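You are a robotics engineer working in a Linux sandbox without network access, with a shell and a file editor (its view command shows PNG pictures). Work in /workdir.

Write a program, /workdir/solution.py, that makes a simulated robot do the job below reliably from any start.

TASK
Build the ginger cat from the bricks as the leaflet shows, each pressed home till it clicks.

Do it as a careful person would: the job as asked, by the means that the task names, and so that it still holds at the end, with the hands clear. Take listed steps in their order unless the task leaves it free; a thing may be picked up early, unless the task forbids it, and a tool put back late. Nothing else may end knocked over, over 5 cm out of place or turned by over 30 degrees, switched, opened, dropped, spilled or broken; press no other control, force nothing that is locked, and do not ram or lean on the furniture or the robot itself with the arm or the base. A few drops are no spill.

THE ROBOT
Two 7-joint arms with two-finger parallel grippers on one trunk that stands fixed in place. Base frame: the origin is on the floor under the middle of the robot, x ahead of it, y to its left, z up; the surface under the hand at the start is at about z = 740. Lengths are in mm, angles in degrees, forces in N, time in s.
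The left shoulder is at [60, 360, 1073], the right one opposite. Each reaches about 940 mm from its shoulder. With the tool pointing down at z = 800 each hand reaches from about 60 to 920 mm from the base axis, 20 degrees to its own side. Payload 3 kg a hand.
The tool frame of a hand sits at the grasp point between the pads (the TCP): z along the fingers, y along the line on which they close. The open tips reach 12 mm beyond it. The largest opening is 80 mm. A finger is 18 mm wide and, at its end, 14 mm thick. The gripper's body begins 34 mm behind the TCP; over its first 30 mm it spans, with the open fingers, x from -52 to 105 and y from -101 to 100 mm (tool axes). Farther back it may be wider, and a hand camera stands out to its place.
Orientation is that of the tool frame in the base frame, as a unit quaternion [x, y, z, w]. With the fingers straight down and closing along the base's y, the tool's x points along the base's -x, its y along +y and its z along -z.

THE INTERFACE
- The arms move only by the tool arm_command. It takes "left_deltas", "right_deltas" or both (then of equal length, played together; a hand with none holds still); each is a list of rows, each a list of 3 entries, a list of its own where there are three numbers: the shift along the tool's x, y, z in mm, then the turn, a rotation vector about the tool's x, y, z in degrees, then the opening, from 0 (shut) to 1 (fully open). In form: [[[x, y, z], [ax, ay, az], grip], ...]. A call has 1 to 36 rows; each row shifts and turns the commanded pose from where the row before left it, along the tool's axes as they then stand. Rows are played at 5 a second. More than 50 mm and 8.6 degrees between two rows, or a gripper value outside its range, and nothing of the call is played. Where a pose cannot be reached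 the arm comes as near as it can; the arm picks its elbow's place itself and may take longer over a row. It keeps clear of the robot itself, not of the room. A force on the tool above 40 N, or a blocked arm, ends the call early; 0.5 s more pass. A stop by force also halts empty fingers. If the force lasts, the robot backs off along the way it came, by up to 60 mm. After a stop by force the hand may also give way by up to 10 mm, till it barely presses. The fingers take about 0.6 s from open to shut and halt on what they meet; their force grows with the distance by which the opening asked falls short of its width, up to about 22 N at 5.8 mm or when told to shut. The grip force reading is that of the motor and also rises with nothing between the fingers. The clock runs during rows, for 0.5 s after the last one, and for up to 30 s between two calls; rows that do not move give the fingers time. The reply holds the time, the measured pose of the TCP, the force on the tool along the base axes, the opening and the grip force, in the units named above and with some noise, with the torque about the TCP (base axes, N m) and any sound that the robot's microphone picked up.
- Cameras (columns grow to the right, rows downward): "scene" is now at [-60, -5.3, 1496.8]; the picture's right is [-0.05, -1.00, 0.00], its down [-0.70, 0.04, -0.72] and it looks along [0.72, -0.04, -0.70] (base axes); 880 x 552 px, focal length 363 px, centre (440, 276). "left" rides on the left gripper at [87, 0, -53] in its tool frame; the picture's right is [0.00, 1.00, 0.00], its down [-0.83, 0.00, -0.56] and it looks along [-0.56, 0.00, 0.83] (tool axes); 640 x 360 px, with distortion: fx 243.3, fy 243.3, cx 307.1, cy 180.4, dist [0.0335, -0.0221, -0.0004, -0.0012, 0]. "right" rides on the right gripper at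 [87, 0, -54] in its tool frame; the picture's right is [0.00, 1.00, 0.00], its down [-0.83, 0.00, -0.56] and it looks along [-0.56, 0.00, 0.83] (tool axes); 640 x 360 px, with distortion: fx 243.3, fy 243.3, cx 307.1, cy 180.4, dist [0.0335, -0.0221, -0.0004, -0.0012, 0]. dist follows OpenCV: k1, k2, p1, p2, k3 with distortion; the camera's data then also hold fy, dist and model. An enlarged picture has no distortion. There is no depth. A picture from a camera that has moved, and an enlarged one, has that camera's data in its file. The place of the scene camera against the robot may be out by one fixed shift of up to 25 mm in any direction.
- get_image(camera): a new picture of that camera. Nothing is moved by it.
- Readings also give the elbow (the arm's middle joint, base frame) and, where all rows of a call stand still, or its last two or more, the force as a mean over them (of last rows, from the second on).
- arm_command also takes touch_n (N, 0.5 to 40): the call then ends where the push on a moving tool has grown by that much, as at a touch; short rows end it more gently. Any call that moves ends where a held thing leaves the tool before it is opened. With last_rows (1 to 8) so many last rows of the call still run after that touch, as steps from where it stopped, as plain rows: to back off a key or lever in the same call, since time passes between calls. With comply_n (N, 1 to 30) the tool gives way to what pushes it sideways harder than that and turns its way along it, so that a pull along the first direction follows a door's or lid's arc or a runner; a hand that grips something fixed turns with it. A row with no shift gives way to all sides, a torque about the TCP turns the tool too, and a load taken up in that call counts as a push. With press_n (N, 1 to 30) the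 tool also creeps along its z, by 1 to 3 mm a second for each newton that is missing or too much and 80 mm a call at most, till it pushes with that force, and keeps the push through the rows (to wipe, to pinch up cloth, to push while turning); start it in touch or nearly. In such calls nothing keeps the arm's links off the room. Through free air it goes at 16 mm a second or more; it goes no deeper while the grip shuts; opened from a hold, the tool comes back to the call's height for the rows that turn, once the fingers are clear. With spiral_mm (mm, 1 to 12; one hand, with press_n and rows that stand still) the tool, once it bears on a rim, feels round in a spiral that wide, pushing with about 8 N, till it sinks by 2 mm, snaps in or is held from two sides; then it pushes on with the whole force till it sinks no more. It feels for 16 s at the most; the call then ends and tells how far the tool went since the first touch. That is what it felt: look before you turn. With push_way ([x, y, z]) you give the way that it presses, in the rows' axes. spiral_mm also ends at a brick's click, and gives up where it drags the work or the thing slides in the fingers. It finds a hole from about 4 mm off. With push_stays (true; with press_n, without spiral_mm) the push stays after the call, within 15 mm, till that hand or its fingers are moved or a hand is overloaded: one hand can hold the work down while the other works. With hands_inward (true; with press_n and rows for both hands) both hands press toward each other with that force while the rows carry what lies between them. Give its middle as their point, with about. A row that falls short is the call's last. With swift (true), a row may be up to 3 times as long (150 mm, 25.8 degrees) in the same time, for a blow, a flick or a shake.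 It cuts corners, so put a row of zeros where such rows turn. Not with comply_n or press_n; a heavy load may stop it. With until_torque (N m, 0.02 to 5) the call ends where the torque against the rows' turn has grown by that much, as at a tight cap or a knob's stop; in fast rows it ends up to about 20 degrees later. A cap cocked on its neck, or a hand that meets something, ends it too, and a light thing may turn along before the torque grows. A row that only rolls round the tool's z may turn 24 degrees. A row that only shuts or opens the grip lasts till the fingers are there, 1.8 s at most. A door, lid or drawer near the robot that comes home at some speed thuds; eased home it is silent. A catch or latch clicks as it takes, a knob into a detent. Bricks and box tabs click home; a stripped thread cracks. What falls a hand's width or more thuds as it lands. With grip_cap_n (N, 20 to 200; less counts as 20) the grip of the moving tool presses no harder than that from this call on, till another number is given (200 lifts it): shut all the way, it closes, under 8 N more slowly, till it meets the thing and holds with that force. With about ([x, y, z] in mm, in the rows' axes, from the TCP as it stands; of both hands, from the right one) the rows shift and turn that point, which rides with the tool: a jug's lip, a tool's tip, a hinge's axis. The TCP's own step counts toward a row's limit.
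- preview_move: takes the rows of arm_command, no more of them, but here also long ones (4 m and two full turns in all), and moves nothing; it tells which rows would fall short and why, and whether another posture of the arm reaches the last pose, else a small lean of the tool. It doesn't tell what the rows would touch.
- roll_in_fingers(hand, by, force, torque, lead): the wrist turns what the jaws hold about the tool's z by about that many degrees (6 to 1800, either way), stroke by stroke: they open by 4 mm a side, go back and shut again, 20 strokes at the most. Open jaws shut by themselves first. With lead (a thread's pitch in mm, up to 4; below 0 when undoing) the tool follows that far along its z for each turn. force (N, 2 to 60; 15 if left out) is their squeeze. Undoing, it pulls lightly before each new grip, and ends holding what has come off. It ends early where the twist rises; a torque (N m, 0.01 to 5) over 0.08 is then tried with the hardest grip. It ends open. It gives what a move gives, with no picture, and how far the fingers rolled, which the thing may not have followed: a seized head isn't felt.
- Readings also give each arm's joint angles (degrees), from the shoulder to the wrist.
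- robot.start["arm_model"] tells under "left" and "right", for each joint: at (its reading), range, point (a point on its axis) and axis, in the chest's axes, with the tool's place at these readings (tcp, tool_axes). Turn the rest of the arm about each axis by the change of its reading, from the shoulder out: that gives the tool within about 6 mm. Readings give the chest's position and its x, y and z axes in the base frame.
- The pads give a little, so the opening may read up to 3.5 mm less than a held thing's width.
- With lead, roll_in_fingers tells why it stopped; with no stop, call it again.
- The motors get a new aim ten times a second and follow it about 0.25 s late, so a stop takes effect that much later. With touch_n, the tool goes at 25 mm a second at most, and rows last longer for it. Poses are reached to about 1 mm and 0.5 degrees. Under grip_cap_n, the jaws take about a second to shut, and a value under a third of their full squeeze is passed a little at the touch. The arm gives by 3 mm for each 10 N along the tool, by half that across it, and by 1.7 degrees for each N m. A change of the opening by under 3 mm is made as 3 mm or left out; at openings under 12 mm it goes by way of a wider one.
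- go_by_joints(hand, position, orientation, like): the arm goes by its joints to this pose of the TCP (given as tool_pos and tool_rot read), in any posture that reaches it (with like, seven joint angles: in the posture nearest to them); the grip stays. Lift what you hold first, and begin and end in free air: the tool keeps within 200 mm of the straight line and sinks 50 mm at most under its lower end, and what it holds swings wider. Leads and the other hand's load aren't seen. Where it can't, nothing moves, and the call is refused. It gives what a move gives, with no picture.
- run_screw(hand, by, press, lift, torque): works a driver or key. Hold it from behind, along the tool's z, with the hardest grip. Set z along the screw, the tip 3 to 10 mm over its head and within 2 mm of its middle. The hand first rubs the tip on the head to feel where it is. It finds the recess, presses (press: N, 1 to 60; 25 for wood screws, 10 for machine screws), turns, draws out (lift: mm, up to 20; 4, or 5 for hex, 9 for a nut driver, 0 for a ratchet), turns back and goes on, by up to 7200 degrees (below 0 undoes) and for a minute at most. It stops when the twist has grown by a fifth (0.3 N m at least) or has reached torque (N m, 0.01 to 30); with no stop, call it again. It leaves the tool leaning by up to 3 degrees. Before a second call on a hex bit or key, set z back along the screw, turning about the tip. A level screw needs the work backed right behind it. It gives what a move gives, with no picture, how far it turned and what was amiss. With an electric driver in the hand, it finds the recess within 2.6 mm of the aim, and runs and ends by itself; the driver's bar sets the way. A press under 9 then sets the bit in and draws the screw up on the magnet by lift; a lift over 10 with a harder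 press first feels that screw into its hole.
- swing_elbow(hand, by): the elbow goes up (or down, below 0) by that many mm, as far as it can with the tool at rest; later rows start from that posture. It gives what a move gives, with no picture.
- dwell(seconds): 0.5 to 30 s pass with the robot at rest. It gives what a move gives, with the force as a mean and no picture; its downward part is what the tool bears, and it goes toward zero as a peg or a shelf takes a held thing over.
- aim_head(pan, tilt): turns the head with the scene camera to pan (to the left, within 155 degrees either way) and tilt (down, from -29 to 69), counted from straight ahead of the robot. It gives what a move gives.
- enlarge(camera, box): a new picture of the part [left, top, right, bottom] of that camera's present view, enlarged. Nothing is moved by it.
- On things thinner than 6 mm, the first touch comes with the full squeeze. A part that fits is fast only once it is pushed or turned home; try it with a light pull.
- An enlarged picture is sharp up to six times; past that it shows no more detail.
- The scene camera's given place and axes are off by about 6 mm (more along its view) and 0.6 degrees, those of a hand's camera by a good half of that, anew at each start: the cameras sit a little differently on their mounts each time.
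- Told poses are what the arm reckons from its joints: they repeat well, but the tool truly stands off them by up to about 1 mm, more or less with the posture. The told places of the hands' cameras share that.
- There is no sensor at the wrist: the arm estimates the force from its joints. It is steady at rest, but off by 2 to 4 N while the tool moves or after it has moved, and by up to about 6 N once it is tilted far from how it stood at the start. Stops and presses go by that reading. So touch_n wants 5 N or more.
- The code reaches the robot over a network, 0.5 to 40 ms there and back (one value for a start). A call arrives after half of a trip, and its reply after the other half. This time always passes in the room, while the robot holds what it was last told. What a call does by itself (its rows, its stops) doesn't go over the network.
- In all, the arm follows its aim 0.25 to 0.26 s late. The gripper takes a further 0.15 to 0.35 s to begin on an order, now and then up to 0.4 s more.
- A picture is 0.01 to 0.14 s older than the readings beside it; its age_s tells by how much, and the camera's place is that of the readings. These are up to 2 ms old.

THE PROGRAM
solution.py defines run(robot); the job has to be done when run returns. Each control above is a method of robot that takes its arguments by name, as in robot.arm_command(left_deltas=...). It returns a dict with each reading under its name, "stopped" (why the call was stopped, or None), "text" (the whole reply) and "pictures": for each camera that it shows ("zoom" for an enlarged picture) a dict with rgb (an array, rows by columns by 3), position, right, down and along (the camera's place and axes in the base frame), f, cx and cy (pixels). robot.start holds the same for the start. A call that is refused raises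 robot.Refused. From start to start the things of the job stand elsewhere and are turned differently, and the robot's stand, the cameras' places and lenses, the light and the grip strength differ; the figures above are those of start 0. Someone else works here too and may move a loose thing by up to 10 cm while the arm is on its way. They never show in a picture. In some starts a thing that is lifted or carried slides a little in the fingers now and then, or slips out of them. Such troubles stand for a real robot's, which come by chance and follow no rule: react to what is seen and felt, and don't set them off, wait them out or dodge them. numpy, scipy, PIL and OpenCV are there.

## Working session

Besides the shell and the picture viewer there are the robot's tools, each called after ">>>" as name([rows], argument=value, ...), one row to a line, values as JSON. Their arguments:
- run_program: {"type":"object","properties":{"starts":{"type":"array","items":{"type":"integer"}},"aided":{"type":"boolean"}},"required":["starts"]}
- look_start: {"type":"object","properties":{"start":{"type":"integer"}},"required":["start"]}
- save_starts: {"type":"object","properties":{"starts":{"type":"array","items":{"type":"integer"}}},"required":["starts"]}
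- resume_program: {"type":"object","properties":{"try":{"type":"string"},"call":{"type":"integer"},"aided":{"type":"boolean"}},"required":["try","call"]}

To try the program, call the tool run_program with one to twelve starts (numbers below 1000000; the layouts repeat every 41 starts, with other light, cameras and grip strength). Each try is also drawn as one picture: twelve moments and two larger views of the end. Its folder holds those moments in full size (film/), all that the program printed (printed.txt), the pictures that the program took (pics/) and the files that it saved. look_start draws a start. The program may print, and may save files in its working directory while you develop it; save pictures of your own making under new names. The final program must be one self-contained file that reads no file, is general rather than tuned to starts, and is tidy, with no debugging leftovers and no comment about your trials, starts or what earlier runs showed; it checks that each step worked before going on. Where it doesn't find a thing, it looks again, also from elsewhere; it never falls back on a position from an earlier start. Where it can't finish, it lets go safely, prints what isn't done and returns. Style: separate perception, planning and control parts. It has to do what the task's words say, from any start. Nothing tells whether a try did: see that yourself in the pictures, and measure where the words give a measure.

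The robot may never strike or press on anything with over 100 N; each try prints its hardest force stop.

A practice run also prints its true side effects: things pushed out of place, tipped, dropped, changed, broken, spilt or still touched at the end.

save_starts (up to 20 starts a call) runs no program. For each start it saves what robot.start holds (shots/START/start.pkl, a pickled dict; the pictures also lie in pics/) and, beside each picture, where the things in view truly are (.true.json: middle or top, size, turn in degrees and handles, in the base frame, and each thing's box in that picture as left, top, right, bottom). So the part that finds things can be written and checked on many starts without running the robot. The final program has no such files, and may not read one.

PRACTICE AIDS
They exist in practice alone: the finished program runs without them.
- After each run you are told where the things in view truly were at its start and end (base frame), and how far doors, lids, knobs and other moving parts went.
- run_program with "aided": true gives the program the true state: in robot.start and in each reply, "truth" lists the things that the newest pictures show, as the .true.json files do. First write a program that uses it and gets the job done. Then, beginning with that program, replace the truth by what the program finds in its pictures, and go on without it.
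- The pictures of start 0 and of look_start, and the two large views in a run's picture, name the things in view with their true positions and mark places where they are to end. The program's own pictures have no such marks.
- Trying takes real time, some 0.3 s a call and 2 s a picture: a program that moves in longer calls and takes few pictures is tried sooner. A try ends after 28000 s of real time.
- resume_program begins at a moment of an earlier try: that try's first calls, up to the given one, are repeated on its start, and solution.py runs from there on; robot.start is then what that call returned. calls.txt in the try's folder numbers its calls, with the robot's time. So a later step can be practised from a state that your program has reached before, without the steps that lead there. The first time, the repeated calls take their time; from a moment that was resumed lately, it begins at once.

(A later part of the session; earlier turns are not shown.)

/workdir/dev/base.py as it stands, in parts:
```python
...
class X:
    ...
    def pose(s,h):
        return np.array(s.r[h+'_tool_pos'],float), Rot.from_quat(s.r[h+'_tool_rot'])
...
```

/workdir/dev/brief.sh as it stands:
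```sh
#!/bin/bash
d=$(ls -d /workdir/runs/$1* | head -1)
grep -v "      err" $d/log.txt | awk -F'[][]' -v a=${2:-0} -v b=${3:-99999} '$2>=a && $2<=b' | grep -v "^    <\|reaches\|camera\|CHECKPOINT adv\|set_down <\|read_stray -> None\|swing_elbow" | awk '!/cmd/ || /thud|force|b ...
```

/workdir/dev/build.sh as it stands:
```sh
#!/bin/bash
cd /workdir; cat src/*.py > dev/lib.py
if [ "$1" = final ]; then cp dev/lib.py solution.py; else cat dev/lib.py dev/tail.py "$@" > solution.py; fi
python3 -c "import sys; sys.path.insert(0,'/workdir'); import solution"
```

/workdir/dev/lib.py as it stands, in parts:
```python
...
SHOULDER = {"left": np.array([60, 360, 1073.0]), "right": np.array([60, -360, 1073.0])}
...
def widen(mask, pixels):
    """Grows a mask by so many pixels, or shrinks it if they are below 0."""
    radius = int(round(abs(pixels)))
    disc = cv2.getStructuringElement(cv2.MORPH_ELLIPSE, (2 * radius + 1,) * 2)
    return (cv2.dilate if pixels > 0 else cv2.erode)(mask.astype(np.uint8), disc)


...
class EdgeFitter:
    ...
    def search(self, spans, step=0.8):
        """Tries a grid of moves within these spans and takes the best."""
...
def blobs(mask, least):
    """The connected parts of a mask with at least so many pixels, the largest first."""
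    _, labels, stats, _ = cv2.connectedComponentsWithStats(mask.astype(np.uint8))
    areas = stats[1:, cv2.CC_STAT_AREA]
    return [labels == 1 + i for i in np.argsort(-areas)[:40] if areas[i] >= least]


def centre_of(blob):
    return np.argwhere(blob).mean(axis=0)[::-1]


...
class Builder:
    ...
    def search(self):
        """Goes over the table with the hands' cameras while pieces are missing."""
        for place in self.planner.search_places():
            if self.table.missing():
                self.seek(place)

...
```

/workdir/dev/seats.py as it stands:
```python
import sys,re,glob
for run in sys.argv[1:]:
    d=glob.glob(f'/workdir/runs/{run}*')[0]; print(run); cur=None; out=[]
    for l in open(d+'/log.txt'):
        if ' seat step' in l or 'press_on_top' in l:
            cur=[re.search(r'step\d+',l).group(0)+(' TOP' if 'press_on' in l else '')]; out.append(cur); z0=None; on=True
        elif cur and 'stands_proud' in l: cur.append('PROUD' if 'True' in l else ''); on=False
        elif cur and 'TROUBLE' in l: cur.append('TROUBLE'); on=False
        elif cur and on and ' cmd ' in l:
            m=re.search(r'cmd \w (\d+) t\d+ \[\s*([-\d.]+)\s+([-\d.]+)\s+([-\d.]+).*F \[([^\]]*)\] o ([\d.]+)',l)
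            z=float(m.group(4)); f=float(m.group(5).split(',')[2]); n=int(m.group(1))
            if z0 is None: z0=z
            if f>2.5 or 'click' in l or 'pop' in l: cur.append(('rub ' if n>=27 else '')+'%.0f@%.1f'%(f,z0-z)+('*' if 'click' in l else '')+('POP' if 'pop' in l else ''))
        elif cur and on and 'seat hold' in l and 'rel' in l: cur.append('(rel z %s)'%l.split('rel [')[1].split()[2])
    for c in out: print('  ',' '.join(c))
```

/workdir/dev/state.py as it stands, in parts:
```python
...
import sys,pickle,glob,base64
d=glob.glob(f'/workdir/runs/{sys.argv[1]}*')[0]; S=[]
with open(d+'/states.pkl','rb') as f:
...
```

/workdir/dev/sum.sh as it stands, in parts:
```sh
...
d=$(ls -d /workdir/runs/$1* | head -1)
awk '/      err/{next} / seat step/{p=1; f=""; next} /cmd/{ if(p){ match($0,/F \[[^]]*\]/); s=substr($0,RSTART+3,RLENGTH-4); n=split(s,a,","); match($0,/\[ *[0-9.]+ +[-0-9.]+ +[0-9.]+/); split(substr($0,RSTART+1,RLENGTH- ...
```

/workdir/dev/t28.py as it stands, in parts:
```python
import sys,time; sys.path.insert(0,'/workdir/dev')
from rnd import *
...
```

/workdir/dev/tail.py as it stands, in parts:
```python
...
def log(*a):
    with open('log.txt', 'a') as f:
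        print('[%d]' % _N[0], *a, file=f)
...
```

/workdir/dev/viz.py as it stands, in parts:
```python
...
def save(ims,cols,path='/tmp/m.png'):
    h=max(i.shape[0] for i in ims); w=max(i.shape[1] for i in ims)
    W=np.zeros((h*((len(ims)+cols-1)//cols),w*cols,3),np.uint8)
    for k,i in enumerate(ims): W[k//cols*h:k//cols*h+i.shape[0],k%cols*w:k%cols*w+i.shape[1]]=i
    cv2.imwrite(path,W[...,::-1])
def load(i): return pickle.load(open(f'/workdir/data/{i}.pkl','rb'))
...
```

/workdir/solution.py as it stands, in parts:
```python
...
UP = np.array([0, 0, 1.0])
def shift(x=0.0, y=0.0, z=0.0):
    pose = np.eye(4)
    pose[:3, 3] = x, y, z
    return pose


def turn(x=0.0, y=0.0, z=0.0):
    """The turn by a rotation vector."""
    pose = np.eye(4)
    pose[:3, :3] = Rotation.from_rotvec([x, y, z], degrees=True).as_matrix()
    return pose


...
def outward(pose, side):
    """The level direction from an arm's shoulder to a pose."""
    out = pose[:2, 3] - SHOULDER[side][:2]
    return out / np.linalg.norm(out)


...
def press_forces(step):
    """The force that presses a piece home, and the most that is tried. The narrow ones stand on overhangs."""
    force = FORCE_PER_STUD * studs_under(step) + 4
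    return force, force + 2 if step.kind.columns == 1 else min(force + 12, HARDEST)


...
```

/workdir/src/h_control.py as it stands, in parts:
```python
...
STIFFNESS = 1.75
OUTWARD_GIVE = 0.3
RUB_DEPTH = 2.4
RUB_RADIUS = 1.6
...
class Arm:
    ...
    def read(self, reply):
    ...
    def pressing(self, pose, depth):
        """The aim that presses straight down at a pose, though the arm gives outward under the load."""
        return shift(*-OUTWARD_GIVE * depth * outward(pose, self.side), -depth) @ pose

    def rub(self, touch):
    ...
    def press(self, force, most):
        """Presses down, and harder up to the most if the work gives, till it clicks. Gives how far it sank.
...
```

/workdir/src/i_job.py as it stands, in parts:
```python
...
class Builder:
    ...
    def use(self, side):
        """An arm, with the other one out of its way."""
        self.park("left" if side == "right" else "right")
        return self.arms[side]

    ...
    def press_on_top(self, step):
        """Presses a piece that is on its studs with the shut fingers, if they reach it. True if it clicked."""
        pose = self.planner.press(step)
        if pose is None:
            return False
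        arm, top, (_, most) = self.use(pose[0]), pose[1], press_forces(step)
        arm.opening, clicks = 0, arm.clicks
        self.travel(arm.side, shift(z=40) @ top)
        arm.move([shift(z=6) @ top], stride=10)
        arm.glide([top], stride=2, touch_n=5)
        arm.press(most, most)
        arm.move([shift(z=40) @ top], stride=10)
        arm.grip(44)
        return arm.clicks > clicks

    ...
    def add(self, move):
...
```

```bash
cd /workdir; dev/brief.sh 026_start8 464 600 170 | grep -v "read_hold\|seat hold" | head -60; python3 dev/seats.py 026_start8
```

```text
[467] look_at_piece -> <orange 2x4 plate [694 70 740 132 -0. -0. ] 0.83>
[467] add <add <orange 2x4 plate [694 70 740 132 -0. -0. ] 0.83> <grasp right [694 70 753 -47 -0. -0. ] open 44 cost 2.7> end None>
[474] seat step17 orange 2x4 plate [-0.84 0.68 12 0.1 -0.11 -0.02]
[477] press -> 0.10000000000002274
[482] press -> 0.10000000000002274
[483] TROUBLE the orange 2x4 plate does not go on its studs
[484] off_seat -> -0.41738896385129465
[486] off_seat -> -0.2983792521885107
[489] press_on_top step17 orange 2x4 plate
[492] cmd r 5 t965 [757 -100 894 117 -0.1 0.06] F [-1.4, 0.5, 1.0] o 0.0 14 {'touch_n': 5} stopped in row 4 (right hand): the force on the tool changed by as much as was 
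[495] press -> 3.3999999999999773
[498] stands_proud -> False
[501] look_at_piece -> <orange 2x2 slope [717 223 740 103 0. -0. ] 0.79>
[501] carry <carry <orange 2x2 slope [717 223 740 103 0. -0. ] 0.79> <grasp left [717 223 753 13 0. -0. ] open 44 cost 3.2> end [635 145 753 43 0. -0. ]>
[511] look_at_piece -> <orange 2x2 slope [635 144 740 133 0. -0. ] 0.83>
[511] add <add <orange 2x2 slope [635 144 740 133 0. -0. ] 0.83> <grasp right [635 144 758 -46 0. 0. ] open 44 cost 2.7> end None>
[518] seat step18 orange 2x2 slope [-0.15 0.73 17 -0.14 -0.32 0.1 ]
[519] TROUBLE test
[520] off_seat -> 1.797210470462005
[522] off_seat -> -2.2471751825446518
[522] recover None
[522] empty_hand
[527] seek [665 -154 740 ]
[531] follow_base scene [0. -0. -0. 0. 0. 0.]
[538] survey 2 leaflet [1009 2.09 740 6.62 -0. -0. ] 
[540] look_at_piece -> <orange 2x2 slope [665 -153 740 -123 0. 0. ] 0.76>
[540] add <add <orange 2x2 slope [665 -153 740 -123 0. 0. ] 0.76> <grasp right [665 -153 758 56 -0. 0. ] open 44 cost 0.1> end None>
[547] seat step18 orange 2x2 slope [0.38 0.83 18 -0.11 -0.04 0.21]
[552] press -> 3.2000000000000455
[555] stands_proud -> False
[558] look_at_piece -> <orange 2x2 slope [885 -441 740 97 0. -0. ] 0.80>
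[558] carry <carry <orange 2x2 slope [885 -441 740 97 0. -0. ] 0.80> <grasp right [884 -441 755 7.8 2.04 -14] open 44 cost 10> end [815 -439 755 7.8 2.04 -14]>
[569] look_at_piece -> <orange 2x2 slope [816 -438 740 98 0. -0. ] 0.79>
[569] add <add <orange 2x2 slope [816 -438 740 98 0. -0. ] 0.79> <grasp right [816 -438 758 98 0. -0. ] open 44 cost 1.0> end None>
[576] seat step19 orange 2x2 slope [0.17 0.38 18 -179 0.11 -0.1 ]
[581] press -> 3.1000000000000227
[584] stands_proud -> False
026_start8
   step17 rub 3@0.0 7@0.1 (rel z 3.41) 8@0.4 (rel z 3.47) TROUBLE
   step17 TOP 20@40.1* 27@40.2 
   step18 4@0.0 TROUBLE
   step18 rub 3@0.0 10@0.4 11@3.1* 20@3.2 
   step19 rub 5@0.0 12@0.4 13@3.0* 21@3.1 3@2.9 
```

```bash
cd /workdir; dev/build.sh; cp -r src /tmp/src_before_027
```

```text
(no output)
```

>>> run_program(starts=[9,10,11,12,13,14,15,16])

```text
start 9: the program ran to its end; ended at 944 s after 496 calls; force stops 0; side effects: none; picture: runs/027_start9/film.png
truly, at the start (base frame, mm): green base plate middle [749.0, -135.0, 745.0], turned -111.0 degrees; white two-by-two brick middle [696.0, -268.0, 752.0], turned 93.0 degrees; white two-by-two brick middle [735.0, -409.0, 752.0], turned -87.0 degrees; orange two-by-two brick middle [616.0, -489.0, 752.0], turned -86.0 degrees; orange two-by-two brick middle [858.0, 128.0, 752.0], turned -91.0 degrees; orange two-by-six brick middle [878.0, -314.0, 752.0], turned 103.0 degrees; orange two-by-three brick middle [677.0, 6.0, 752.0], turned -76.0 degrees; brown two-by-two brick middle [900.0, -203.0, 752.0], turned -104.0 degrees; white two-by-two brick middle [603.0, -348.0, 752.0], turned 70.0 degrees; orange two-by-two building tile middle [576.0, -265.0, 743.0], turned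 80.0 degrees; red two-by-two building plate middle [636.0, -250.0, 745.0], turned -118.0 degrees; brown one-by-two brick middle [747.0, -269.0, 752.0], turned -70.0 degrees; white two-by-four brick middle [730.0, 176.0, 752.0], turned -104.0 degrees; orange one-by-two brick middle [637.0, 79.0, 752.0], turned -98.0 degrees; orange two-by-two brick middle [798.0, 129.0, 752.0], turned 100.0 degrees; green one-by-two brick middle [673.0, 84.0, 752.0], turned -97.0 degrees
truly, at the end (base frame, mm): green base plate middle [732.0, -128.0, 745.0], turned -108.0 degrees; white two-by-two brick middle [742.0, -98.0, 758.0], turned 162.0 degrees; white two-by-two brick middle [723.0, -159.0, 816.0], turned -18.0 degrees; orange two-by-two brick middle [742.0, -98.0, 777.0], turned -108.0 degrees; orange two-by-two brick middle [723.0, -160.0, 861.0], turned -108.0 degrees; orange two-by-six brick middle [732.0, -128.0, 797.0], turned 72.0 degrees; orange two-by-three brick middle [745.0, -90.0, 816.0], turned -108.0 degrees; brown two-by-two brick middle [732.0, -129.0, 816.0], turned -18.0 degrees; white two-by-two brick middle [723.0, -159.0, 758.0], turned 72.0 degrees; orange two-by-two building tile middle [737.0, -113.0, 827.0], turned 72.0 degrees; red two-by-two building plate middle [723.0, -159.0, 829.0], turned -108.0 degrees; brown one-by-two brick middle [750.0, -75.0, 835.0], turned -18.0 degrees; white two-by-four brick middle [723.0, -159.0, 841.0], turned -108.0 degrees; orange one-by-two brick middle [750.0, -75.0, 854.0], turned -18.0 degrees; orange two-by-two brick middle [723.0, -159.0, 777.0], turned 72.0 degrees; green one-by-two brick middle [730.0, -137.0, 861.0], turned -18.0 degrees
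The cat is built.

start 10: the program ran to its end; ended at 1014 s after 523 calls; force stops 0; side effects: none; picture: runs/027_start10/film.png
truly, at the start (base frame, mm): green base plate middle [696.0, -99.0, 745.0], turned -56.0 degrees; white two-by-two brick middle [731.0, -271.0, 752.0], turned 98.0 degrees; white two-by-two brick middle [722.0, -409.0, 752.0], turned -83.0 degrees; orange two-by-two brick middle [644.0, -491.0, 752.0], turned -70.0 degrees; orange two-by-two brick middle [744.0, 89.0, 752.0], turned -104.0 degrees; orange two-by-six brick middle [856.0, -272.0, 752.0], turned 89.0 degrees; orange two-by-three brick middle [852.0, -1.0, 752.0], turned -96.0 degrees; brown two-by-two brick middle [783.0, -255.0, 752.0], turned -95.0 degrees; white two-by-two brick middle [592.0, -290.0, 752.0], turned 128.0 degrees; orange two-by-two building tile middle [673.0, -326.0, 743.0], turned 108.0 degrees; red two-by-two building plate middle [818.0, -367.0, 745.0], turned -100.0 degrees; brown one-by-two brick middle [683.0, -250.0, 752.0], turned -102.0 degrees; white two-by-four brick middle [709.0, 184.0, 752.0], turned -108.0 degrees; orange one-by-two brick middle [632.0, 47.0, 752.0], turned -104.0 degrees; orange two-by-two brick middle [829.0, 94.0, 752.0], turned 97.0 degrees; green one-by-two brick middle [698.0, 83.0, 752.0], turned -103.0 degrees
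truly, at the end (base frame, mm): green base plate middle [726.0, -126.0, 745.0], turned -55.0 degrees; white two-by-two brick middle [707.0, -100.0, 758.0], turned -55.0 degrees; white two-by-two brick middle [744.0, -152.0, 816.0], turned -55.0 degrees; orange two-by-two brick middle [707.0, -100.0, 777.0], turned 35.0 degrees; orange two-by-two brick middle [744.0, -152.0, 777.0], turned -55.0 degrees; orange two-by-six brick middle [726.0, -126.0, 797.0], turned 125.0 degrees; orange two-by-three brick middle [703.0, -93.0, 816.0], turned -55.0 degrees; brown two-by-two brick middle [726.0, -126.0, 816.0], turned -55.0 degrees; white two-by-two brick middle [744.0, -152.0, 758.0], turned -145.0 degrees; orange two-by-two building tile middle [716.0, -113.0, 827.0], turned -145.0 degrees; red two-by-two building plate middle [744.0, -152.0, 829.0], turned -55.0 degrees; brown one-by-two brick middle [693.0, -80.0, 835.0], turned 35.0 degrees; white two-by-four brick middle [744.0, -152.0, 841.0], turned -55.0 degrees; orange one-by-two brick middle [693.0, -80.0, 854.0], turned 35.0 degrees; orange two-by-two brick middle [744.0, -152.0, 861.0], turned 125.0 degrees; green one-by-two brick middle [730.0, -133.0, 861.0], turned 35.0 degrees
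The cat is built.

start 11: the program ran to its end; ended at 943 s after 486 calls; force stops 0; side effects: none; picture: runs/027_start11/film.png
truly, at the start (base frame, mm): green base plate middle [718.0, -129.0, 745.0], turned -75.0 degrees; white two-by-two brick middle [729.0, -266.0, 752.0], turned 81.0 degrees; white two-by-two brick middle [750.0, -388.0, 752.0], turned -110.0 degrees; orange two-by-two brick middle [703.0, -457.0, 752.0], turned -111.0 degrees; orange two-by-two brick middle [898.0, 91.0, 752.0], turned -116.0 degrees; orange two-by-six brick middle [898.0, -242.0, 752.0], turned 60.0 degrees; orange two-by-three brick middle [839.0, 84.0, 752.0], turned -79.0 degrees; brown two-by-two brick middle [802.0, -258.0, 752.0], turned -103.0 degrees; white two-by-two brick middle [616.0, -324.0, 752.0], turned 57.0 degrees; orange two-by-two building tile middle [668.0, -397.0, 743.0], turned 97.0 degrees; red two-by-two building plate middle [733.0, -334.0, 745.0], turned -101.0 degrees; brown one-by-two brick middle [619.0, -257.0, 752.0], turned -83.0 degrees; white two-by-four brick middle [718.0, 174.0, 752.0], turned -94.0 degrees; orange one-by-two brick middle [714.0, 95.0, 752.0], turned -58.0 degrees; orange two-by-two brick middle [773.0, 40.0, 752.0], turned 98.0 degrees; green one-by-two brick middle [649.0, 127.0, 752.0], turned -123.0 degrees
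truly, at the end (base frame, mm): green base plate middle [701.0, -124.0, 745.0], turned -71.0 degrees; white two-by-two brick middle [691.0, -93.0, 758.0], turned 109.0 degrees; white two-by-two brick middle [712.0, -154.0, 816.0], turned -71.0 degrees; orange two-by-two brick middle [691.0, -93.0, 777.0], turned -71.0 degrees; orange two-by-two brick middle [712.0, -154.0, 861.0], turned 19.0 degrees; orange two-by-six brick middle [701.0, -124.0, 797.0], turned 109.0 degrees; orange two-by-three brick middle [688.0, -86.0, 816.0], turned -71.0 degrees; brown two-by-two brick middle [701.0, -124.0, 816.0], turned -71.0 degrees; white two-by-two brick middle [711.0, -154.0, 758.0], turned 109.0 degrees; orange two-by-two building tile middle [696.0, -108.0, 827.0], turned 109.0 degrees; red two-by-two building plate middle [712.0, -154.0, 829.0], turned -71.0 degrees; brown one-by-two brick middle [683.0, -71.0, 835.0], turned 19.0 degrees; white two-by-four brick middle [712.0, -154.0, 841.0], turned -71.0 degrees; orange one-by-two brick middle [683.0, -71.0, 854.0], turned 19.0 degrees; orange two-by-two brick middle [711.0, -154.0, 777.0], turned 109.0 degrees; green one-by-two brick middle [719.0, -177.0, 861.0], turned -161.0 degrees
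The cat is built.

start 12: the program ran to its end; ended at 973 s after 507 calls; force stops 0; side effects: none; picture: runs/027_start12/film.png
truly, at the start (base frame, mm): green base plate middle [724.0, -127.0, 745.0], turned -72.0 degrees; white two-by-two brick middle [592.0, -190.0, 752.0], turned 64.0 degrees; white two-by-two brick middle [777.0, -389.0, 752.0], turned -112.0 degrees; orange two-by-two brick middle [729.0, -447.0, 752.0], turned -112.0 degrees; orange two-by-two brick middle [717.0, 34.0, 752.0], turned -75.0 degrees; orange two-by-six brick middle [855.0, -299.0, 752.0], turned 107.0 degrees; orange two-by-three brick middle [854.0, 121.0, 752.0], turned -118.0 degrees; brown two-by-two brick middle [869.0, -180.0, 752.0], turned -65.0 degrees; white two-by-two brick middle [720.0, -268.0, 752.0], turned 67.0 degrees; orange two-by-two building tile middle [627.0, -373.0, 743.0], turned 103.0 degrees; red two-by-two building plate middle [640.0, -291.0, 745.0], turned -65.0 degrees; brown one-by-two brick middle [579.0, -260.0, 752.0], turned -103.0 degrees; white two-by-four brick middle [709.0, 171.0, 752.0], turned -80.0 degrees; orange one-by-two brick middle [697.0, 103.0, 752.0], turned -97.0 degrees; orange two-by-two brick middle [817.0, 37.0, 752.0], turned 98.0 degrees; green one-by-two brick middle [653.0, 81.0, 752.0], turned -85.0 degrees
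truly, at the end (base frame, mm): green base plate middle [708.0, -122.0, 745.0], turned -69.0 degrees; white two-by-two brick middle [720.0, -152.0, 758.0], turned 111.0 degrees; white two-by-two brick middle [720.0, -152.0, 816.0], turned -69.0 degrees; orange two-by-two brick middle [720.0, -152.0, 777.0], turned -69.0 degrees; orange two-by-two brick middle [697.0, -92.0, 777.0], turned 21.0 degrees; orange two-by-six brick middle [708.0, -122.0, 797.0], turned 111.0 degrees; orange two-by-three brick middle [694.0, -85.0, 816.0], turned -69.0 degrees; brown two-by-two brick middle [708.0, -122.0, 816.0], turned -69.0 degrees; white two-by-two brick middle [697.0, -92.0, 758.0], turned 111.0 degrees; orange two-by-two building tile middle [703.0, -107.0, 827.0], turned 111.0 degrees; red two-by-two building plate middle [720.0, -152.0, 829.0], turned 21.0 degrees; brown one-by-two brick middle [688.0, -70.0, 835.0], turned 21.0 degrees; white two-by-four brick middle [720.0, -152.0, 841.0], turned -69.0 degrees; orange one-by-two brick middle [688.0, -70.0, 854.0], turned 21.0 degrees; orange two-by-two brick middle [720.0, -152.0, 861.0], turned 21.0 degrees; green one-by-two brick middle [711.0, -130.0, 861.0], turned 21.0 degrees
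The cat is built.

start 13: the program ran to its end; ended at 950 s after 481 calls; force stops 0; side effects: none; picture: runs/027_start13/film.png
truly, at the start (base frame, mm): green base plate middle [740.0, -62.0, 745.0], turned -84.0 degrees; white two-by-two brick middle [713.0, -210.0, 752.0], turned 121.0 degrees; white two-by-two brick middle [718.0, -431.0, 752.0], turned -94.0 degrees; orange two-by-two brick middle [585.0, -358.0, 752.0], turned -67.0 degrees; orange two-by-two brick middle [748.0, 105.0, 752.0], turned -92.0 degrees; orange two-by-six brick middle [814.0, -361.0, 752.0], turned 115.0 degrees; orange two-by-three brick middle [603.0, 75.0, 752.0], turned -85.0 degrees; brown two-by-two brick middle [832.0, -243.0, 752.0], turned -95.0 degrees; white two-by-two brick middle [603.0, -206.0, 752.0], turned 123.0 degrees; orange two-by-two building tile middle [647.0, -394.0, 743.0], turned 60.0 degrees; red two-by-two building plate middle [775.0, -257.0, 745.0], turned -101.0 degrees; brown one-by-two brick middle [654.0, -253.0, 752.0], turned -92.0 degrees; white two-by-four brick middle [847.0, 92.0, 752.0], turned -103.0 degrees; orange one-by-two brick middle [574.0, -38.0, 752.0], turned -93.0 degrees; orange two-by-two brick middle [826.0, 177.0, 752.0], turned 117.0 degrees; green one-by-two brick middle [609.0, 136.0, 752.0], turned -80.0 degrees
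truly, at the end (base frame, mm): green base plate middle [729.0, -59.0, 745.0], turned -81.0 degrees; white two-by-two brick middle [724.0, -28.0, 758.0], turned -171.0 degrees; white two-by-two brick middle [734.0, -91.0, 816.0], turned -81.0 degrees; orange two-by-two brick middle [724.0, -28.0, 777.0], turned 9.0 degrees; orange two-by-two brick middle [734.0, -91.0, 777.0], turned -81.0 degrees; orange two-by-six brick middle [729.0, -59.0, 797.0], turned 99.0 degrees; orange two-by-three brick middle [722.0, -20.0, 816.0], turned -81.0 degrees; brown two-by-two brick middle [729.0, -59.0, 816.0], turned 9.0 degrees; white two-by-two brick middle [734.0, -91.0, 758.0], turned -171.0 degrees; orange two-by-two building tile middle [726.0, -44.0, 827.0], turned 99.0 degrees; red two-by-two building plate middle [734.0, -91.0, 829.0], turned -81.0 degrees; brown one-by-two brick middle [720.0, -4.0, 835.0], turned 9.0 degrees; white two-by-four brick middle [734.0, -91.0, 841.0], turned -81.0 degrees; orange one-by-two brick middle [720.0, -4.0, 854.0], turned 9.0 degrees; orange two-by-two brick middle [734.0, -91.0, 861.0], turned -81.0 degrees; green one-by-two brick middle [730.0, -67.0, 861.0], turned 9.0 degrees
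The cat is built.

start 14: the program ran to its end; ended at 915 s after 482 calls; force stops 0; side effects: none; picture: runs/027_start14/film.png
truly, at the start (base frame, mm): green base plate middle [788.0, -127.0, 745.0], turned -72.0 degrees; white two-by-two brick middle [682.0, -213.0, 752.0], turned 101.0 degrees; white two-by-two brick middle [795.0, -364.0, 752.0], turned -95.0 degrees; orange two-by-two brick middle [596.0, -346.0, 752.0], turned -76.0 degrees; orange two-by-two brick middle [785.0, -1.0, 752.0], turned -85.0 degrees; orange two-by-six brick middle [853.0, -356.0, 752.0], turned 86.0 degrees; orange two-by-three brick middle [615.0, -42.0, 752.0], turned -70.0 degrees; brown two-by-two brick middle [781.0, -305.0, 752.0], turned -99.0 degrees; white two-by-two brick middle [719.0, -275.0, 752.0], turned 97.0 degrees; orange two-by-two building tile middle [701.0, -447.0, 743.0], turned 78.0 degrees; red two-by-two building plate middle [615.0, -248.0, 745.0], turned -109.0 degrees; brown one-by-two brick middle [652.0, -160.0, 752.0], turned -103.0 degrees; white two-by-four brick middle [861.0, 174.0, 752.0], turned -63.0 degrees; orange one-by-two brick middle [599.0, 61.0, 752.0], turned -123.0 degrees; orange two-by-two brick middle [701.0, 197.0, 752.0], turned 105.0 degrees; green one-by-two brick middle [709.0, 71.0, 752.0], turned -90.0 degrees
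truly, at the end (base frame, mm): green base plate middle [775.0, -123.0, 745.0], turned -70.0 degrees; white two-by-two brick middle [764.0, -93.0, 758.0], turned 110.0 degrees; white two-by-two brick middle [786.0, -153.0, 816.0], turned -70.0 degrees; orange two-by-two brick middle [764.0, -93.0, 777.0], turned -70.0 degrees; orange two-by-two brick middle [786.0, -153.0, 777.0], turned -70.0 degrees; orange two-by-six brick middle [775.0, -123.0, 797.0], turned 110.0 degrees; orange two-by-three brick middle [761.0, -86.0, 816.0], turned -70.0 degrees; brown two-by-two brick middle [775.0, -123.0, 816.0], turned -70.0 degrees; white two-by-two brick middle [786.0, -153.0, 758.0], turned 110.0 degrees; orange two-by-two building tile middle [769.0, -108.0, 827.0], turned 110.0 degrees; red two-by-two building plate middle [786.0, -153.0, 829.0], turned -70.0 degrees; brown one-by-two brick middle [755.0, -71.0, 835.0], turned 20.0 degrees; white two-by-four brick middle [786.0, -154.0, 841.0], turned -70.0 degrees; orange one-by-two brick middle [755.0, -71.0, 854.0], turned -160.0 degrees; orange two-by-two brick middle [786.0, -154.0, 861.0], turned 110.0 degrees; green one-by-two brick middle [777.0, -131.0, 861.0], turned 20.0 degrees
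The cat is built.

start 15: the program ran to its end; ended at 895 s after 466 calls; force stops 0; side effects: none; picture: runs/027_start15/film.png
truly, at the start (base frame, mm): green base plate middle [742.0, -74.0, 745.0], turned -80.0 degrees; white two-by-two brick middle [611.0, -205.0, 752.0], turned 107.0 degrees; white two-by-two brick middle [717.0, -403.0, 752.0], turned -91.0 degrees; orange two-by-two brick middle [711.0, -461.0, 752.0], turned -95.0 degrees; orange two-by-two brick middle [846.0, 27.0, 752.0], turned -92.0 degrees; orange two-by-six brick middle [814.0, -351.0, 752.0], turned 85.0 degrees; orange two-by-three brick middle [640.0, -12.0, 752.0], turned -69.0 degrees; brown two-by-two brick middle [792.0, -262.0, 752.0], turned -105.0 degrees; white two-by-two brick middle [634.0, -328.0, 752.0], turned 97.0 degrees; orange two-by-two building tile middle [614.0, -401.0, 743.0], turned 81.0 degrees; red two-by-two building plate middle [704.0, -303.0, 745.0], turned -74.0 degrees; brown one-by-two brick middle [702.0, -251.0, 752.0], turned -101.0 degrees; white two-by-four brick middle [724.0, 172.0, 752.0], turned -77.0 degrees; orange one-by-two brick middle [576.0, -37.0, 752.0], turned -109.0 degrees; orange two-by-two brick middle [746.0, 66.0, 752.0], turned 130.0 degrees; green one-by-two brick middle [573.0, 51.0, 752.0], turned -91.0 degrees
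truly, at the end (base frame, mm): green base plate middle [728.0, -73.0, 745.0], turned -76.0 degrees; white two-by-two brick middle [721.0, -42.0, 758.0], turned -166.0 degrees; white two-by-two brick middle [736.0, -104.0, 816.0], turned -76.0 degrees; orange two-by-two brick middle [736.0, -104.0, 777.0], turned -76.0 degrees; orange two-by-two brick middle [721.0, -42.0, 777.0], turned -76.0 degrees; orange two-by-six brick middle [728.0, -73.0, 797.0], turned 104.0 degrees; orange two-by-three brick middle [719.0, -34.0, 816.0], turned 104.0 degrees; brown two-by-two brick middle [728.0, -73.0, 816.0], turned -76.0 degrees; white two-by-two brick middle [736.0, -104.0, 758.0], turned 104.0 degrees; orange two-by-two building tile middle [724.0, -57.0, 827.0], turned 104.0 degrees; red two-by-two building plate middle [736.0, -104.0, 829.0], turned -76.0 degrees; brown one-by-two brick middle [715.0, -18.0, 835.0], turned 14.0 degrees; white two-by-four brick middle [735.0, -104.0, 841.0], turned -76.0 degrees; orange one-by-two brick middle [715.0, -19.0, 854.0], turned 14.0 degrees; orange two-by-two brick middle [735.0, -104.0, 861.0], turned -76.0 degrees; green one-by-two brick middle [730.0, -81.0, 861.0], turned 14.0 degrees
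The cat is built.

start 16: the program ran to its end; ended at 987 s after 504 calls; force stops 0; side effects: none; picture: runs/027_start16/film.png
truly, at the start (base frame, mm): green base plate middle [738.0, -102.0, 745.0], turned -122.0 degrees; white two-by-two brick middle [738.0, -259.0, 752.0], turned 89.0 degrees; white two-by-two brick middle [801.0, -357.0, 752.0], turned -66.0 degrees; orange two-by-two brick middle [592.0, -350.0, 752.0], turned -68.0 degrees; orange two-by-two brick middle [873.0, 39.0, 752.0], turned -69.0 degrees; orange two-by-six brick middle [875.0, -305.0, 752.0], turned 106.0 degrees; orange two-by-three brick middle [801.0, 35.0, 752.0], turned -77.0 degrees; brown two-by-two brick middle [797.0, -284.0, 752.0], turned -96.0 degrees; white two-by-two brick middle [667.0, -321.0, 752.0], turned 96.0 degrees; orange two-by-two building tile middle [690.0, -380.0, 743.0], turned 117.0 degrees; red two-by-two building plate middle [605.0, -235.0, 745.0], turned -99.0 degrees; brown one-by-two brick middle [612.0, -296.0, 752.0], turned -84.0 degrees; white two-by-four brick middle [723.0, 183.0, 752.0], turned -78.0 degrees; orange one-by-two brick middle [585.0, 74.0, 752.0], turned -61.0 degrees; orange two-by-two brick middle [811.0, 156.0, 752.0], turned 95.0 degrees; green one-by-two brick middle [739.0, 80.0, 752.0], turned -91.0 degrees
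truly, at the end (base frame, mm): green base plate middle [722.0, -103.0, 745.0], turned -122.0 degrees; white two-by-two brick middle [739.0, -76.0, 758.0], turned 58.0 degrees; white two-by-two brick middle [705.0, -130.0, 816.0], turned -32.0 degrees; orange two-by-two brick middle [705.0, -130.0, 777.0], turned -32.0 degrees; orange two-by-two brick middle [739.0, -76.0, 777.0], turned -122.0 degrees; orange two-by-six brick middle [722.0, -103.0, 797.0], turned 58.0 degrees; orange two-by-three brick middle [743.0, -69.0, 816.0], turned -122.0 degrees; brown two-by-two brick middle [722.0, -103.0, 816.0], turned -122.0 degrees; white two-by-two brick middle [705.0, -130.0, 758.0], turned 58.0 degrees; orange two-by-two building tile middle [730.0, -89.0, 826.0], turned 148.0 degrees; red two-by-two building plate middle [704.0, -130.0, 829.0], turned -122.0 degrees; brown one-by-two brick middle [751.0, -55.0, 835.0], turned -32.0 degrees; white two-by-four brick middle [704.0, -130.0, 842.0], turned -122.0 degrees; orange one-by-two brick middle [751.0, -55.0, 854.0], turned -32.0 degrees; orange two-by-two brick middle [704.0, -130.0, 861.0], turned 58.0 degrees; green one-by-two brick middle [691.0, -150.0, 861.0], turned -32.0 degrees
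The cat is built.
```

```bash
cd /workdir; for s in 9 10 11 12 13 14 15 16; do echo "== $s clicks $(grep -c ' click' runs/027_start$s/log.txt) pops $(grep -c ' pop' runs/027_start$s/log.txt) thud $(grep -c 'thud' runs/027_start$s/log.txt)"; python3 dev/seats.py 027_start$s | grep "rel z\|POP\|TOP\|PROUD" | cut -c1-170; grep "TROUBLE\|REFUSED\|push <" runs/027_start$s/log.txt | sed -E 's/ +/ /g' | cut -c1-150; done; ls runs/027_start9/film
```

```text
== 9 clicks 20 pops 0 thud 0
   step11 9@0.2 (rel z 3.53) rub 4@1.5 5@4.3* 9@4.4 
[46] push <push <orange 2x6 brick [ 878.76 -314.69 740. 103.56 -0. 0. ] 0.78> <grasp right [ 907.84 -307.68 767.44 193.56 5.86 -24.3 ] open 0 cost 12.
[384] TROUBLE the left arm was stopped: stopped in row 5 (left hand): the held thing left the tool; the commanded pose is now the measured one
== 10 clicks 20 pops 0 thud 0
   step1 rub 5@0.0 13@0.1 (rel z 4.79) 9@4.2* 20@4.2 3@4.0 
   step4 rub 5@0.0 18@2.3 21@2.6 25@2.8 28@2.8 (rel z 1.13)
   step4 TOP 28@40.5 29@40.5* 29@40.5 
[47] push <push <orange 2x6 brick [ 855.52 -271.07 740. 88.26 -0. 0. ] 0.82> <grasp right [ 884.99 -271.96 766.71 178.26 -0.45 -14.99] open 0 cost 9.3
[63] TROUBLE the cat is not where it was
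== 11 clicks 20 pops 0 thud 0
[82] TROUBLE the fingers missed the orange 2x2 brick [ 703.88 -457.87 740. ]
== 12 clicks 20 pops 0 thud 0
   step1 rub 6@0.0 14@0.1 (rel z 5.01) rub 4@1.2 11@4.5* 22@4.5 4@4.5 
   step4 rub 5@0.0 21@0.0 (rel z 5.07) rub 3@0.9 20@4.0 26@4.3 28@4.3 3@4.3 (rel z 0.61)
   step4 TOP 3@39.5 29@39.9* 29@39.9 4@39.9 
   step17 rub 5@0.0 21@1.3 21@1.4 21@3.3 24@3.3 28@3.5 3@3.4 (rel z 0.91)
   step17 TOP 4@39.0 29@39.6* 29@39.6 31@39.6 4@39.4 
== 13 clicks 20 pops 0 thud 1
   step11 rub 4@0.0 9@0.1 (rel z 3.36) rub 4@1.2 6@4.0 11@4.0* 12@4.0 
   step17 rub 7@0.0 23@0.9 23@0.9 27@1.1 7@1.0 (rel z 3.39) rub 6@0.9 22@3.4 26@3.4 28@3.5 29@3.6* 29@3.6 3@3.5 3@3.5 3@-41.1 
[85] TROUBLE the orange 2x2 brick is no longer there [746.8 106.22 740. ]
[393] TROUBLE the right arm was stopped: stopped in row 9 (right hand): the held thing left the tool; the commanded pose is now the measured one
== 14 clicks 20 pops 0 thud 0
   step10 rub 4@0.0 11@0.2 (rel z 3.46) rub 4@0.2 11@2.6 15@2.8* 18@2.8 
[116] push <push <orange 2x6 brick [ 852.19 -356.94 740. 86.08 -0. -0. ] 0.81> <grasp right [ 881.6 -358.96 766.71 -3.92 -1.03 -14.96] open 0 cost 9.3
== 15 clicks 20 pops 0 thud 0
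[118] TROUBLE the right arm was stopped: stopped in row 8 (right hand): the held thing left the tool; the commanded pose is now the measured one
[129] TROUBLE the fingers met something by the orange 2x6 brick [ 803.83 -339.15 740. ]
== 16 clicks 20 pops 0 thud 0
   step18 rub 8@0.0 12@0.0 (rel z 5.19) rub 5@1.3 13@4.4* 23@4.5 5@4.5 3@5.3 
[116] push <push <orange 2x6 brick [ 874.2 -304.39 740. 106.31 -0. 0. ] 0.76> <grasp right [ 902.91 -295.99 767.44 196.31 7.02 -23.99] open 0 cost 12.
00_0s.png
01_47s.png
02_73s.png
03_114s.png
04_161s.png
05_231s.png
06_295s.png
07_416s.png
08_577s.png
09_754s.png
10_839s.png
11_944s.png
```

```bash
cd /workdir; cat > dev/ends.py <<'E'
import sys,glob; sys.path.insert(0,'/workdir/dev')
from viz import *
ims=[]
for d in sorted(glob.glob(f'/workdir/runs/{sys.argv[1]}*')):
    f=sorted(glob.glob(d+'/film/*.png'))[-1]; im=np.array(Image.open(f).convert('RGB'))
    r,g,b=[im[...,i].astype(int) for i in range(3)]
    m=(g>1.5*r)&(g>1.2*b)&(g>25); m[:int(.25*m.shape[0])]=0; m[int(.6*m.shape[0]):]=0; m[:,:int(.35*m.shape[1])]=0; m[:,int(.7*m.shape[1]):]=0
    c=centre_of(blobs(widen(m,2),5)[0]).astype(int); s=im.shape[1]/880
    crop=im[max(c[1]-int(55*s),0):c[1]+int(25*s),c[0]-int(50*s):c[0]+int(50*s)]
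    crop=cv2.resize(crop,(320,256),interpolation=cv2.INTER_CUBIC); cv2.putText(crop,d.split('start')[-1],(5,20),0,0.6,(255,255,0),2); ims.append(crop)
save(ims,4)
E
python3 dev/ends.py 027; python3 -c "
from PIL import Image; print(Image.open('/workdir/runs/027_start9/film/11_944s.png').size)"
```

```text
(640, 400)
```

View /tmp/m.png

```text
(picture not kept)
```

```bash
cd /workdir; dev/brief.sh 027_start15 108 160 210 | grep -v "read_hold\|seat hold"; echo; dev/brief.sh 027_start11 76 100 210 | grep -v "read_hold\|seat hold"; echo; dev/brief.sh 027_start10 55 85 210| grep -v "read_hold\|seat hold"
```

```text
[109] press -> 3.1000000000000227
[112] stands_proud -> False
[114] read_stray -> <orange 2x6 brick [814 -351 740 -95 -0. 0. ] 0.86>
[114] look_at_piece -> <orange 2x6 brick [814 -351 740 -95 -0. 0. ] 0.86>
[114] add <add <orange 2x6 brick [814 -351 740 -95 -0. 0. ] 0.86> <grasp right [814 -351 758 84 0. -0. ] open 44 cost 0.8> end None>
[118] cmd r 19 t226 [781 -289 823 88 0. -0. ] F [1.8, 0.9, 0.8] o 1.9 0.1 stopped in row 8 (right hand): the held thing left the tool; the commanded pose is now the measured one
[118] TROUBLE the right arm was stopped: stopped in row 8 (right hand): the held thing left the tool; the commanded pose is now the measured one
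[118] recover None
[118] empty_hand
[121] seek [781 -289 805 ]
[125] look_at_piece -> <orange 2x6 brick [803 -339 740 83 0. -0. ] 0.86>
[125] add <add <orange 2x6 brick [803 -339 740 83 0. -0. ] 0.86> <grasp right [803 -339 758 83 0. -0. ] open 44 cost 0.6> end None>
[127] cmd r 10 t241 [804 -339 775 83 -0.16 0.01] F [1.2, 0.6, 0.5] o 44 0.1 {'touch_n': 9.0} stopped in row 8 (right hand): the force on the tool changed by as much as was asked; the commanded pose now lies on 
[129] TROUBLE the fingers met something by the orange 2x6 brick [803 -339 740 ]
[129] recover [803 -339 740 ]
[129] seek [803 -339 740 ]
[133] look_at_piece -> <orange 2x6 brick [764 -374 740 81 -0. -0. ] 0.85>
[133] add <add <orange 2x6 brick [764 -374 740 81 -0. -0. ] 0.85> <grasp right [764 -374 758 81 -0. -0. ] open 44 cost 0.5> end None>
[140] seat step4 orange 2x6 brick [0.91 -0.6 18 -0.01 -0.24 -0.1 ]
[145] press -> 3.5
[148] stands_proud -> False
[150] look_at_piece -> <white 2x2 brick [716 -403 740 -0.72 -0. 0. ] 0.82>
[150] add <add <white 2x2 brick [716 -403 740 -0.72 -0. 0. ] 0.82> <grasp right [716 -403 758 89 0. 0. ] open 44 cost 0.7> end None>
[157] seat step5 white 2x2 brick [-0.29 -0.39 22 -0.04 -0.25 -0.12]

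[77] look_at_piece -> <orange 2x2 brick [703 -457 740 69 0. -0. ] 0.83>
[77] add <add <orange 2x2 brick [703 -457 740 69 0. -0. ] 0.83> <grasp right [703 -457 758 69 0. -0. ] open 44 cost 0.2> end None>
[82] TROUBLE the fingers missed the orange 2x2 brick [703 -457 740 ]
[82] recover [703 -457 740 ]
[82] seek [703 -457 740 ]
[86] look_at_piece -> <orange 2x2 brick [628 -490 740 -0.41 0. 0. ] 0.87>
[86] add <add <orange 2x2 brick [628 -490 740 -0.41 0. 0. ] 0.87> <grasp right [628 -490 758 89 0. -0. ] open 44 cost 0.7> end None>
[93] seat step2 orange 2x2 brick [0.71 -0.78 18 -0.53 -0.17 -0.47]
[98] press -> 3.199999999999932

[57] look_at_piece -> <white 2x2 brick [731 -269 740 7.24 0. -0. ] 0.83>
[57] add <add <white 2x2 brick [731 -269 740 7.24 0. -0. ] 0.83> <grasp right [731 -269 758 7.24 0. -0. ] open 44 cost 1.3> end None>
[63] follow_base right [56 19 -0.28 0. 0. 0.06]
[63] TROUBLE the cat is not where it was
[63] recover None
[63] empty_hand
[68] seek [618 -55 740 ]
[72] follow_base scene [0. 0. 0. -0. 0. 0.]
[79] survey 20 leaflet [1035 -173 740 -6.97 -0. -0. ] 
[81] look_at_piece -> <white 2x2 brick [619 -54 740 33 0. -0. ] 0.81>
[81] add <add <white 2x2 brick [619 -54 740 33 0. -0. ] 0.81> <grasp right [619 -54 758 33 0. -0. ] open 44 cost 0.7> end None>
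```

```bash
cd /workdir; cat > dev/t29.py <<'E'
import sys,re,glob; sys.path.insert(0,'/workdir/dev')
from viz import *
rows=[]
for d in sorted(glob.glob('/workdir/runs/02[57]*')):
    cur=None
    for l in open(d+'/log.txt'):
        if ' seat step' in l: cur=int(re.search(r'step(\d+)',l).group(1)); first=None
        elif 'press ->' in l or 'TROUBLE' in l: cur=None
        elif cur is not None and ' cmd ' in l:
            m=re.search(r'cmd \w (\d+) t\d+ \[([^\]]*)\] F \[([^\]]*)\]',l); p=np.array(m.group(2).split(),float); F=np.array(m.group(3).split(','),float)
            if first is None: first=p; continue
            o=p[:2]-SHOULDER['right'][:2]; o/=np.linalg.norm(o); t=np.array([-o[1],o[0]])
            dl=p[4:]-first[4:]; dp=p[:2]-first[:2]
            rows.append([cur,F[2],dl@o,dl@t,dp@o,dp@t,F[:2]@o,F[:2]@t,first[2]-p[2]])
R=np.array(rows)
for steps in ([0,1],[2,3],[4],[5,6,7],[8,9],[10,12],[17],[18,19]):
    for lo,hi in ((7,13),(16,40)):
        S=R[np.isin(R[:,0],steps)&(R[:,1]>lo)&(R[:,1]<hi)]
        if len(S): print(steps,len(S),'F %.0f'%S[:,1].mean(),'lean out,tan',S[:,2:4].mean(0),'sd',S[:,2:4].std(0),'shift out,tan',S[:,4:6].mean(0),'F out,tan',S[:,6:8].mean(0))
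E
python3 dev/t29.py
```

```text
[0, 1] 31 F 10 lean out,tan [-0.02 -0.15] sd [0.1  0.17] shift out,tan [ 0.37 -0.22] F out,tan [0.67 0.94]
[0, 1] 22 F 18 lean out,tan [-0.12 -0.14] sd [0.14 0.17] shift out,tan [ 0.39 -0.18] F out,tan [-1.06  0.66]
[2, 3] 38 F 10 lean out,tan [-0.01 -0.23] sd [0.1  0.15] shift out,tan [ 0.28 -0.11] F out,tan [0.37 0.46]
[2, 3] 23 F 18 lean out,tan [-0.13 -0.21] sd [0.12 0.16] shift out,tan [ 0.26 -0.04] F out,tan [-0.78  0.64]
[4] 31 F 22 lean out,tan [-0.02 -0.52] sd [0.13 0.15] shift out,tan [ 0.07 -0.08] F out,tan [0.17 0.27]
[5, 6, 7] 40 F 9 lean out,tan [-0.  -0.2] sd [0.11 0.12] shift out,tan [-0.02 -0.05] F out,tan [0.96 0.74]
[5, 6, 7] 31 F 18 lean out,tan [-0.06 -0.22] sd [0.13 0.14] shift out,tan [ 0.   -0.04] F out,tan [0.07 0.56]
[8, 9] 39 F 10 lean out,tan [-0.02 -0.22] sd [0.1  0.09] shift out,tan [ 0.13 -0.08] F out,tan [0.73 0.58]
[8, 9] 30 F 19 lean out,tan [-0.06 -0.34] sd [0.13 0.14] shift out,tan [ 0.04 -0.04] F out,tan [0.36 0.58]
[10, 12] 34 F 11 lean out,tan [ 0.01 -0.22] sd [0.09 0.11] shift out,tan [ 0.   -0.09] F out,tan [0.19 0.75]
[10, 12] 18 F 19 lean out,tan [ 0.01 -0.32] sd [0.16 0.13] shift out,tan [-0.13 -0.14] F out,tan [0.48 0.43]
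[17] 44 F 23 lean out,tan [-0.04 -0.66] sd [0.11 0.18] shift out,tan [-0.14 -0.04] F out,tan [ 0.72 -0.01]
[18, 19] 31 F 11 lean out,tan [-0.05 -0.22] sd [0.13 0.13] shift out,tan [ 0.02 -0.08] F out,tan [0.74 0.41]
[18, 19] 25 F 20 lean out,tan [-0.03 -0.39] sd [0.16 0.16] shift out,tan [-0.18 -0.12] F out,tan [0.85 0.79]
```

```bash
cd /workdir; python3 - <<'E'
def sub(path, a, b):
    s=open(path).read(); assert s.count(a)==1,(path,a,s.count(a)); open(path,'w').write(s.replace(a,b))
h='src/h_control.py'
sub(h,"OUTWARD_GIVE = 0.3\n","OUTWARD_GIVE, OUTWARD_LEAN = 0.3, 0.035\n")
sub(h,'''        """The aim that presses straight down at a pose, though the arm gives outward under the load."""
        return shift(*-OUTWARD_GIVE * depth * outward(pose, self.side), -depth) @ pose
''','''        """The aim that presses straight down at a pose, though the arm gives and leans outward under the load."""
        out, place = np.r_[outward(pose, self.side), 0], pose[:3, 3]
        lean = turn(*OUTWARD_LEAN * depth * np.cross(UP, out))
        return shift(*place - depth * (UP + OUTWARD_GIVE * out)) @ lean @ shift(*-place) @ pose
''')
j='src/i_job.py'
sub(j,"arm, top, (_, most) = self.use(pose[0]), pose[1], press_forces(step)","arm, top, (force, most) = self.use(pose[0]), pose[1], press_forces(step)")
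sub(j,"arm.press(most, most)","arm.press(most, most + (most - force) / 2)")
E
dev/build.sh final; awk 'length>120{print FILENAME": "FNR": "length}' src/*.py; python3 - <<'E'
import ast,re,collections
s=open('/workdir/solution.py').read(); t=ast.parse(s)
names=set()
for n in ast.walk(t):
    if isinstance(n,(ast.FunctionDef,ast.ClassDef)): names.add(n.name)
    if isinstance(n,ast.alias): names.add(n.asname or n.name)
    if isinstance(n,ast.Attribute) and isinstance(n.ctx,ast.Store): names.add(n.attr)
for n in t.body:
    if isinstance(n,ast.Assign):
        for x in ast.walk(n.targets[0]):
            if isinstance(x,ast.Name): names.add(x.id)
print([n for n in sorted(names) if len(re.findall(r'\b'+n+r'\b',s))<2])
glob={n.name for n in t.body if isinstance(n,(ast.FunctionDef,ast.ClassDef))}
for f in ast.walk(t):
    if isinstance(f,ast.FunctionDef):
        st={x.id for x in ast.walk(f) if isinstance(x,ast.Name) and isinstance(x.ctx,ast.Store)}|{a.arg for a in f.args.args}
        ld={x.id for x in ast.walk(f) if isinstance(x,ast.Name) and isinstance(x.ctx,ast.Load)}
        if st-ld-{'_','self'}: print('unused',f.name,st-ld-{'_','self'})
        if st&glob: print('shadows',f.name,st&glob)
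E
grep -n "#" solution.py | grep -v "# ====" 
```

```text
src/d_detect.py: 163: 125
src/d_detect.py: 206: 122
src/d_detect.py: 245: 123
src/f_sight.py: 152: 121
src/g_plan.py: 363: 124
src/i_job.py: 290: 121
src/i_job.py: 391: 125
['__str__', 'run']
shadows read_hold {'swing'}
21:# Geometry
135:# The bricks and the leaflet's model
271:# The leaflet is an A3 sheet on a stand. Its frame lies in the middle of its foot, x to the back.
280:# The robot's shape and reach
291:# Balls round the gripper's body, its connector, its camera and the wrist: x, y, z, radius.
352:# Perception: pictures and the fitting of edge models
632:# Perception: finding the pieces, the base and the leaflet
970:# Perception: the cameras' true places
1002:# Perception: what is known of the table, and the looks that keep it up to date
1072:    # ---- taking pictures
1102:    # ---- the table as a whole
1135:    # ---- loose pieces
1185:    # ---- the piece in hand, and its seat
1242:# Planning: clearances and grasps
1482:# Planning: what to do next
1684:# Control
1758:            # The robot's own aim drifts from the sum of the rows; the measured pose shows by how much.
1829:# The job
1850:    # ---- moving about
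1883:    # ---- getting one's bearings
1934:    # ---- finding pieces
1965:    # ---- taking, carrying and pushing
2022:    # ---- building
2143:    # ---- troubles
```

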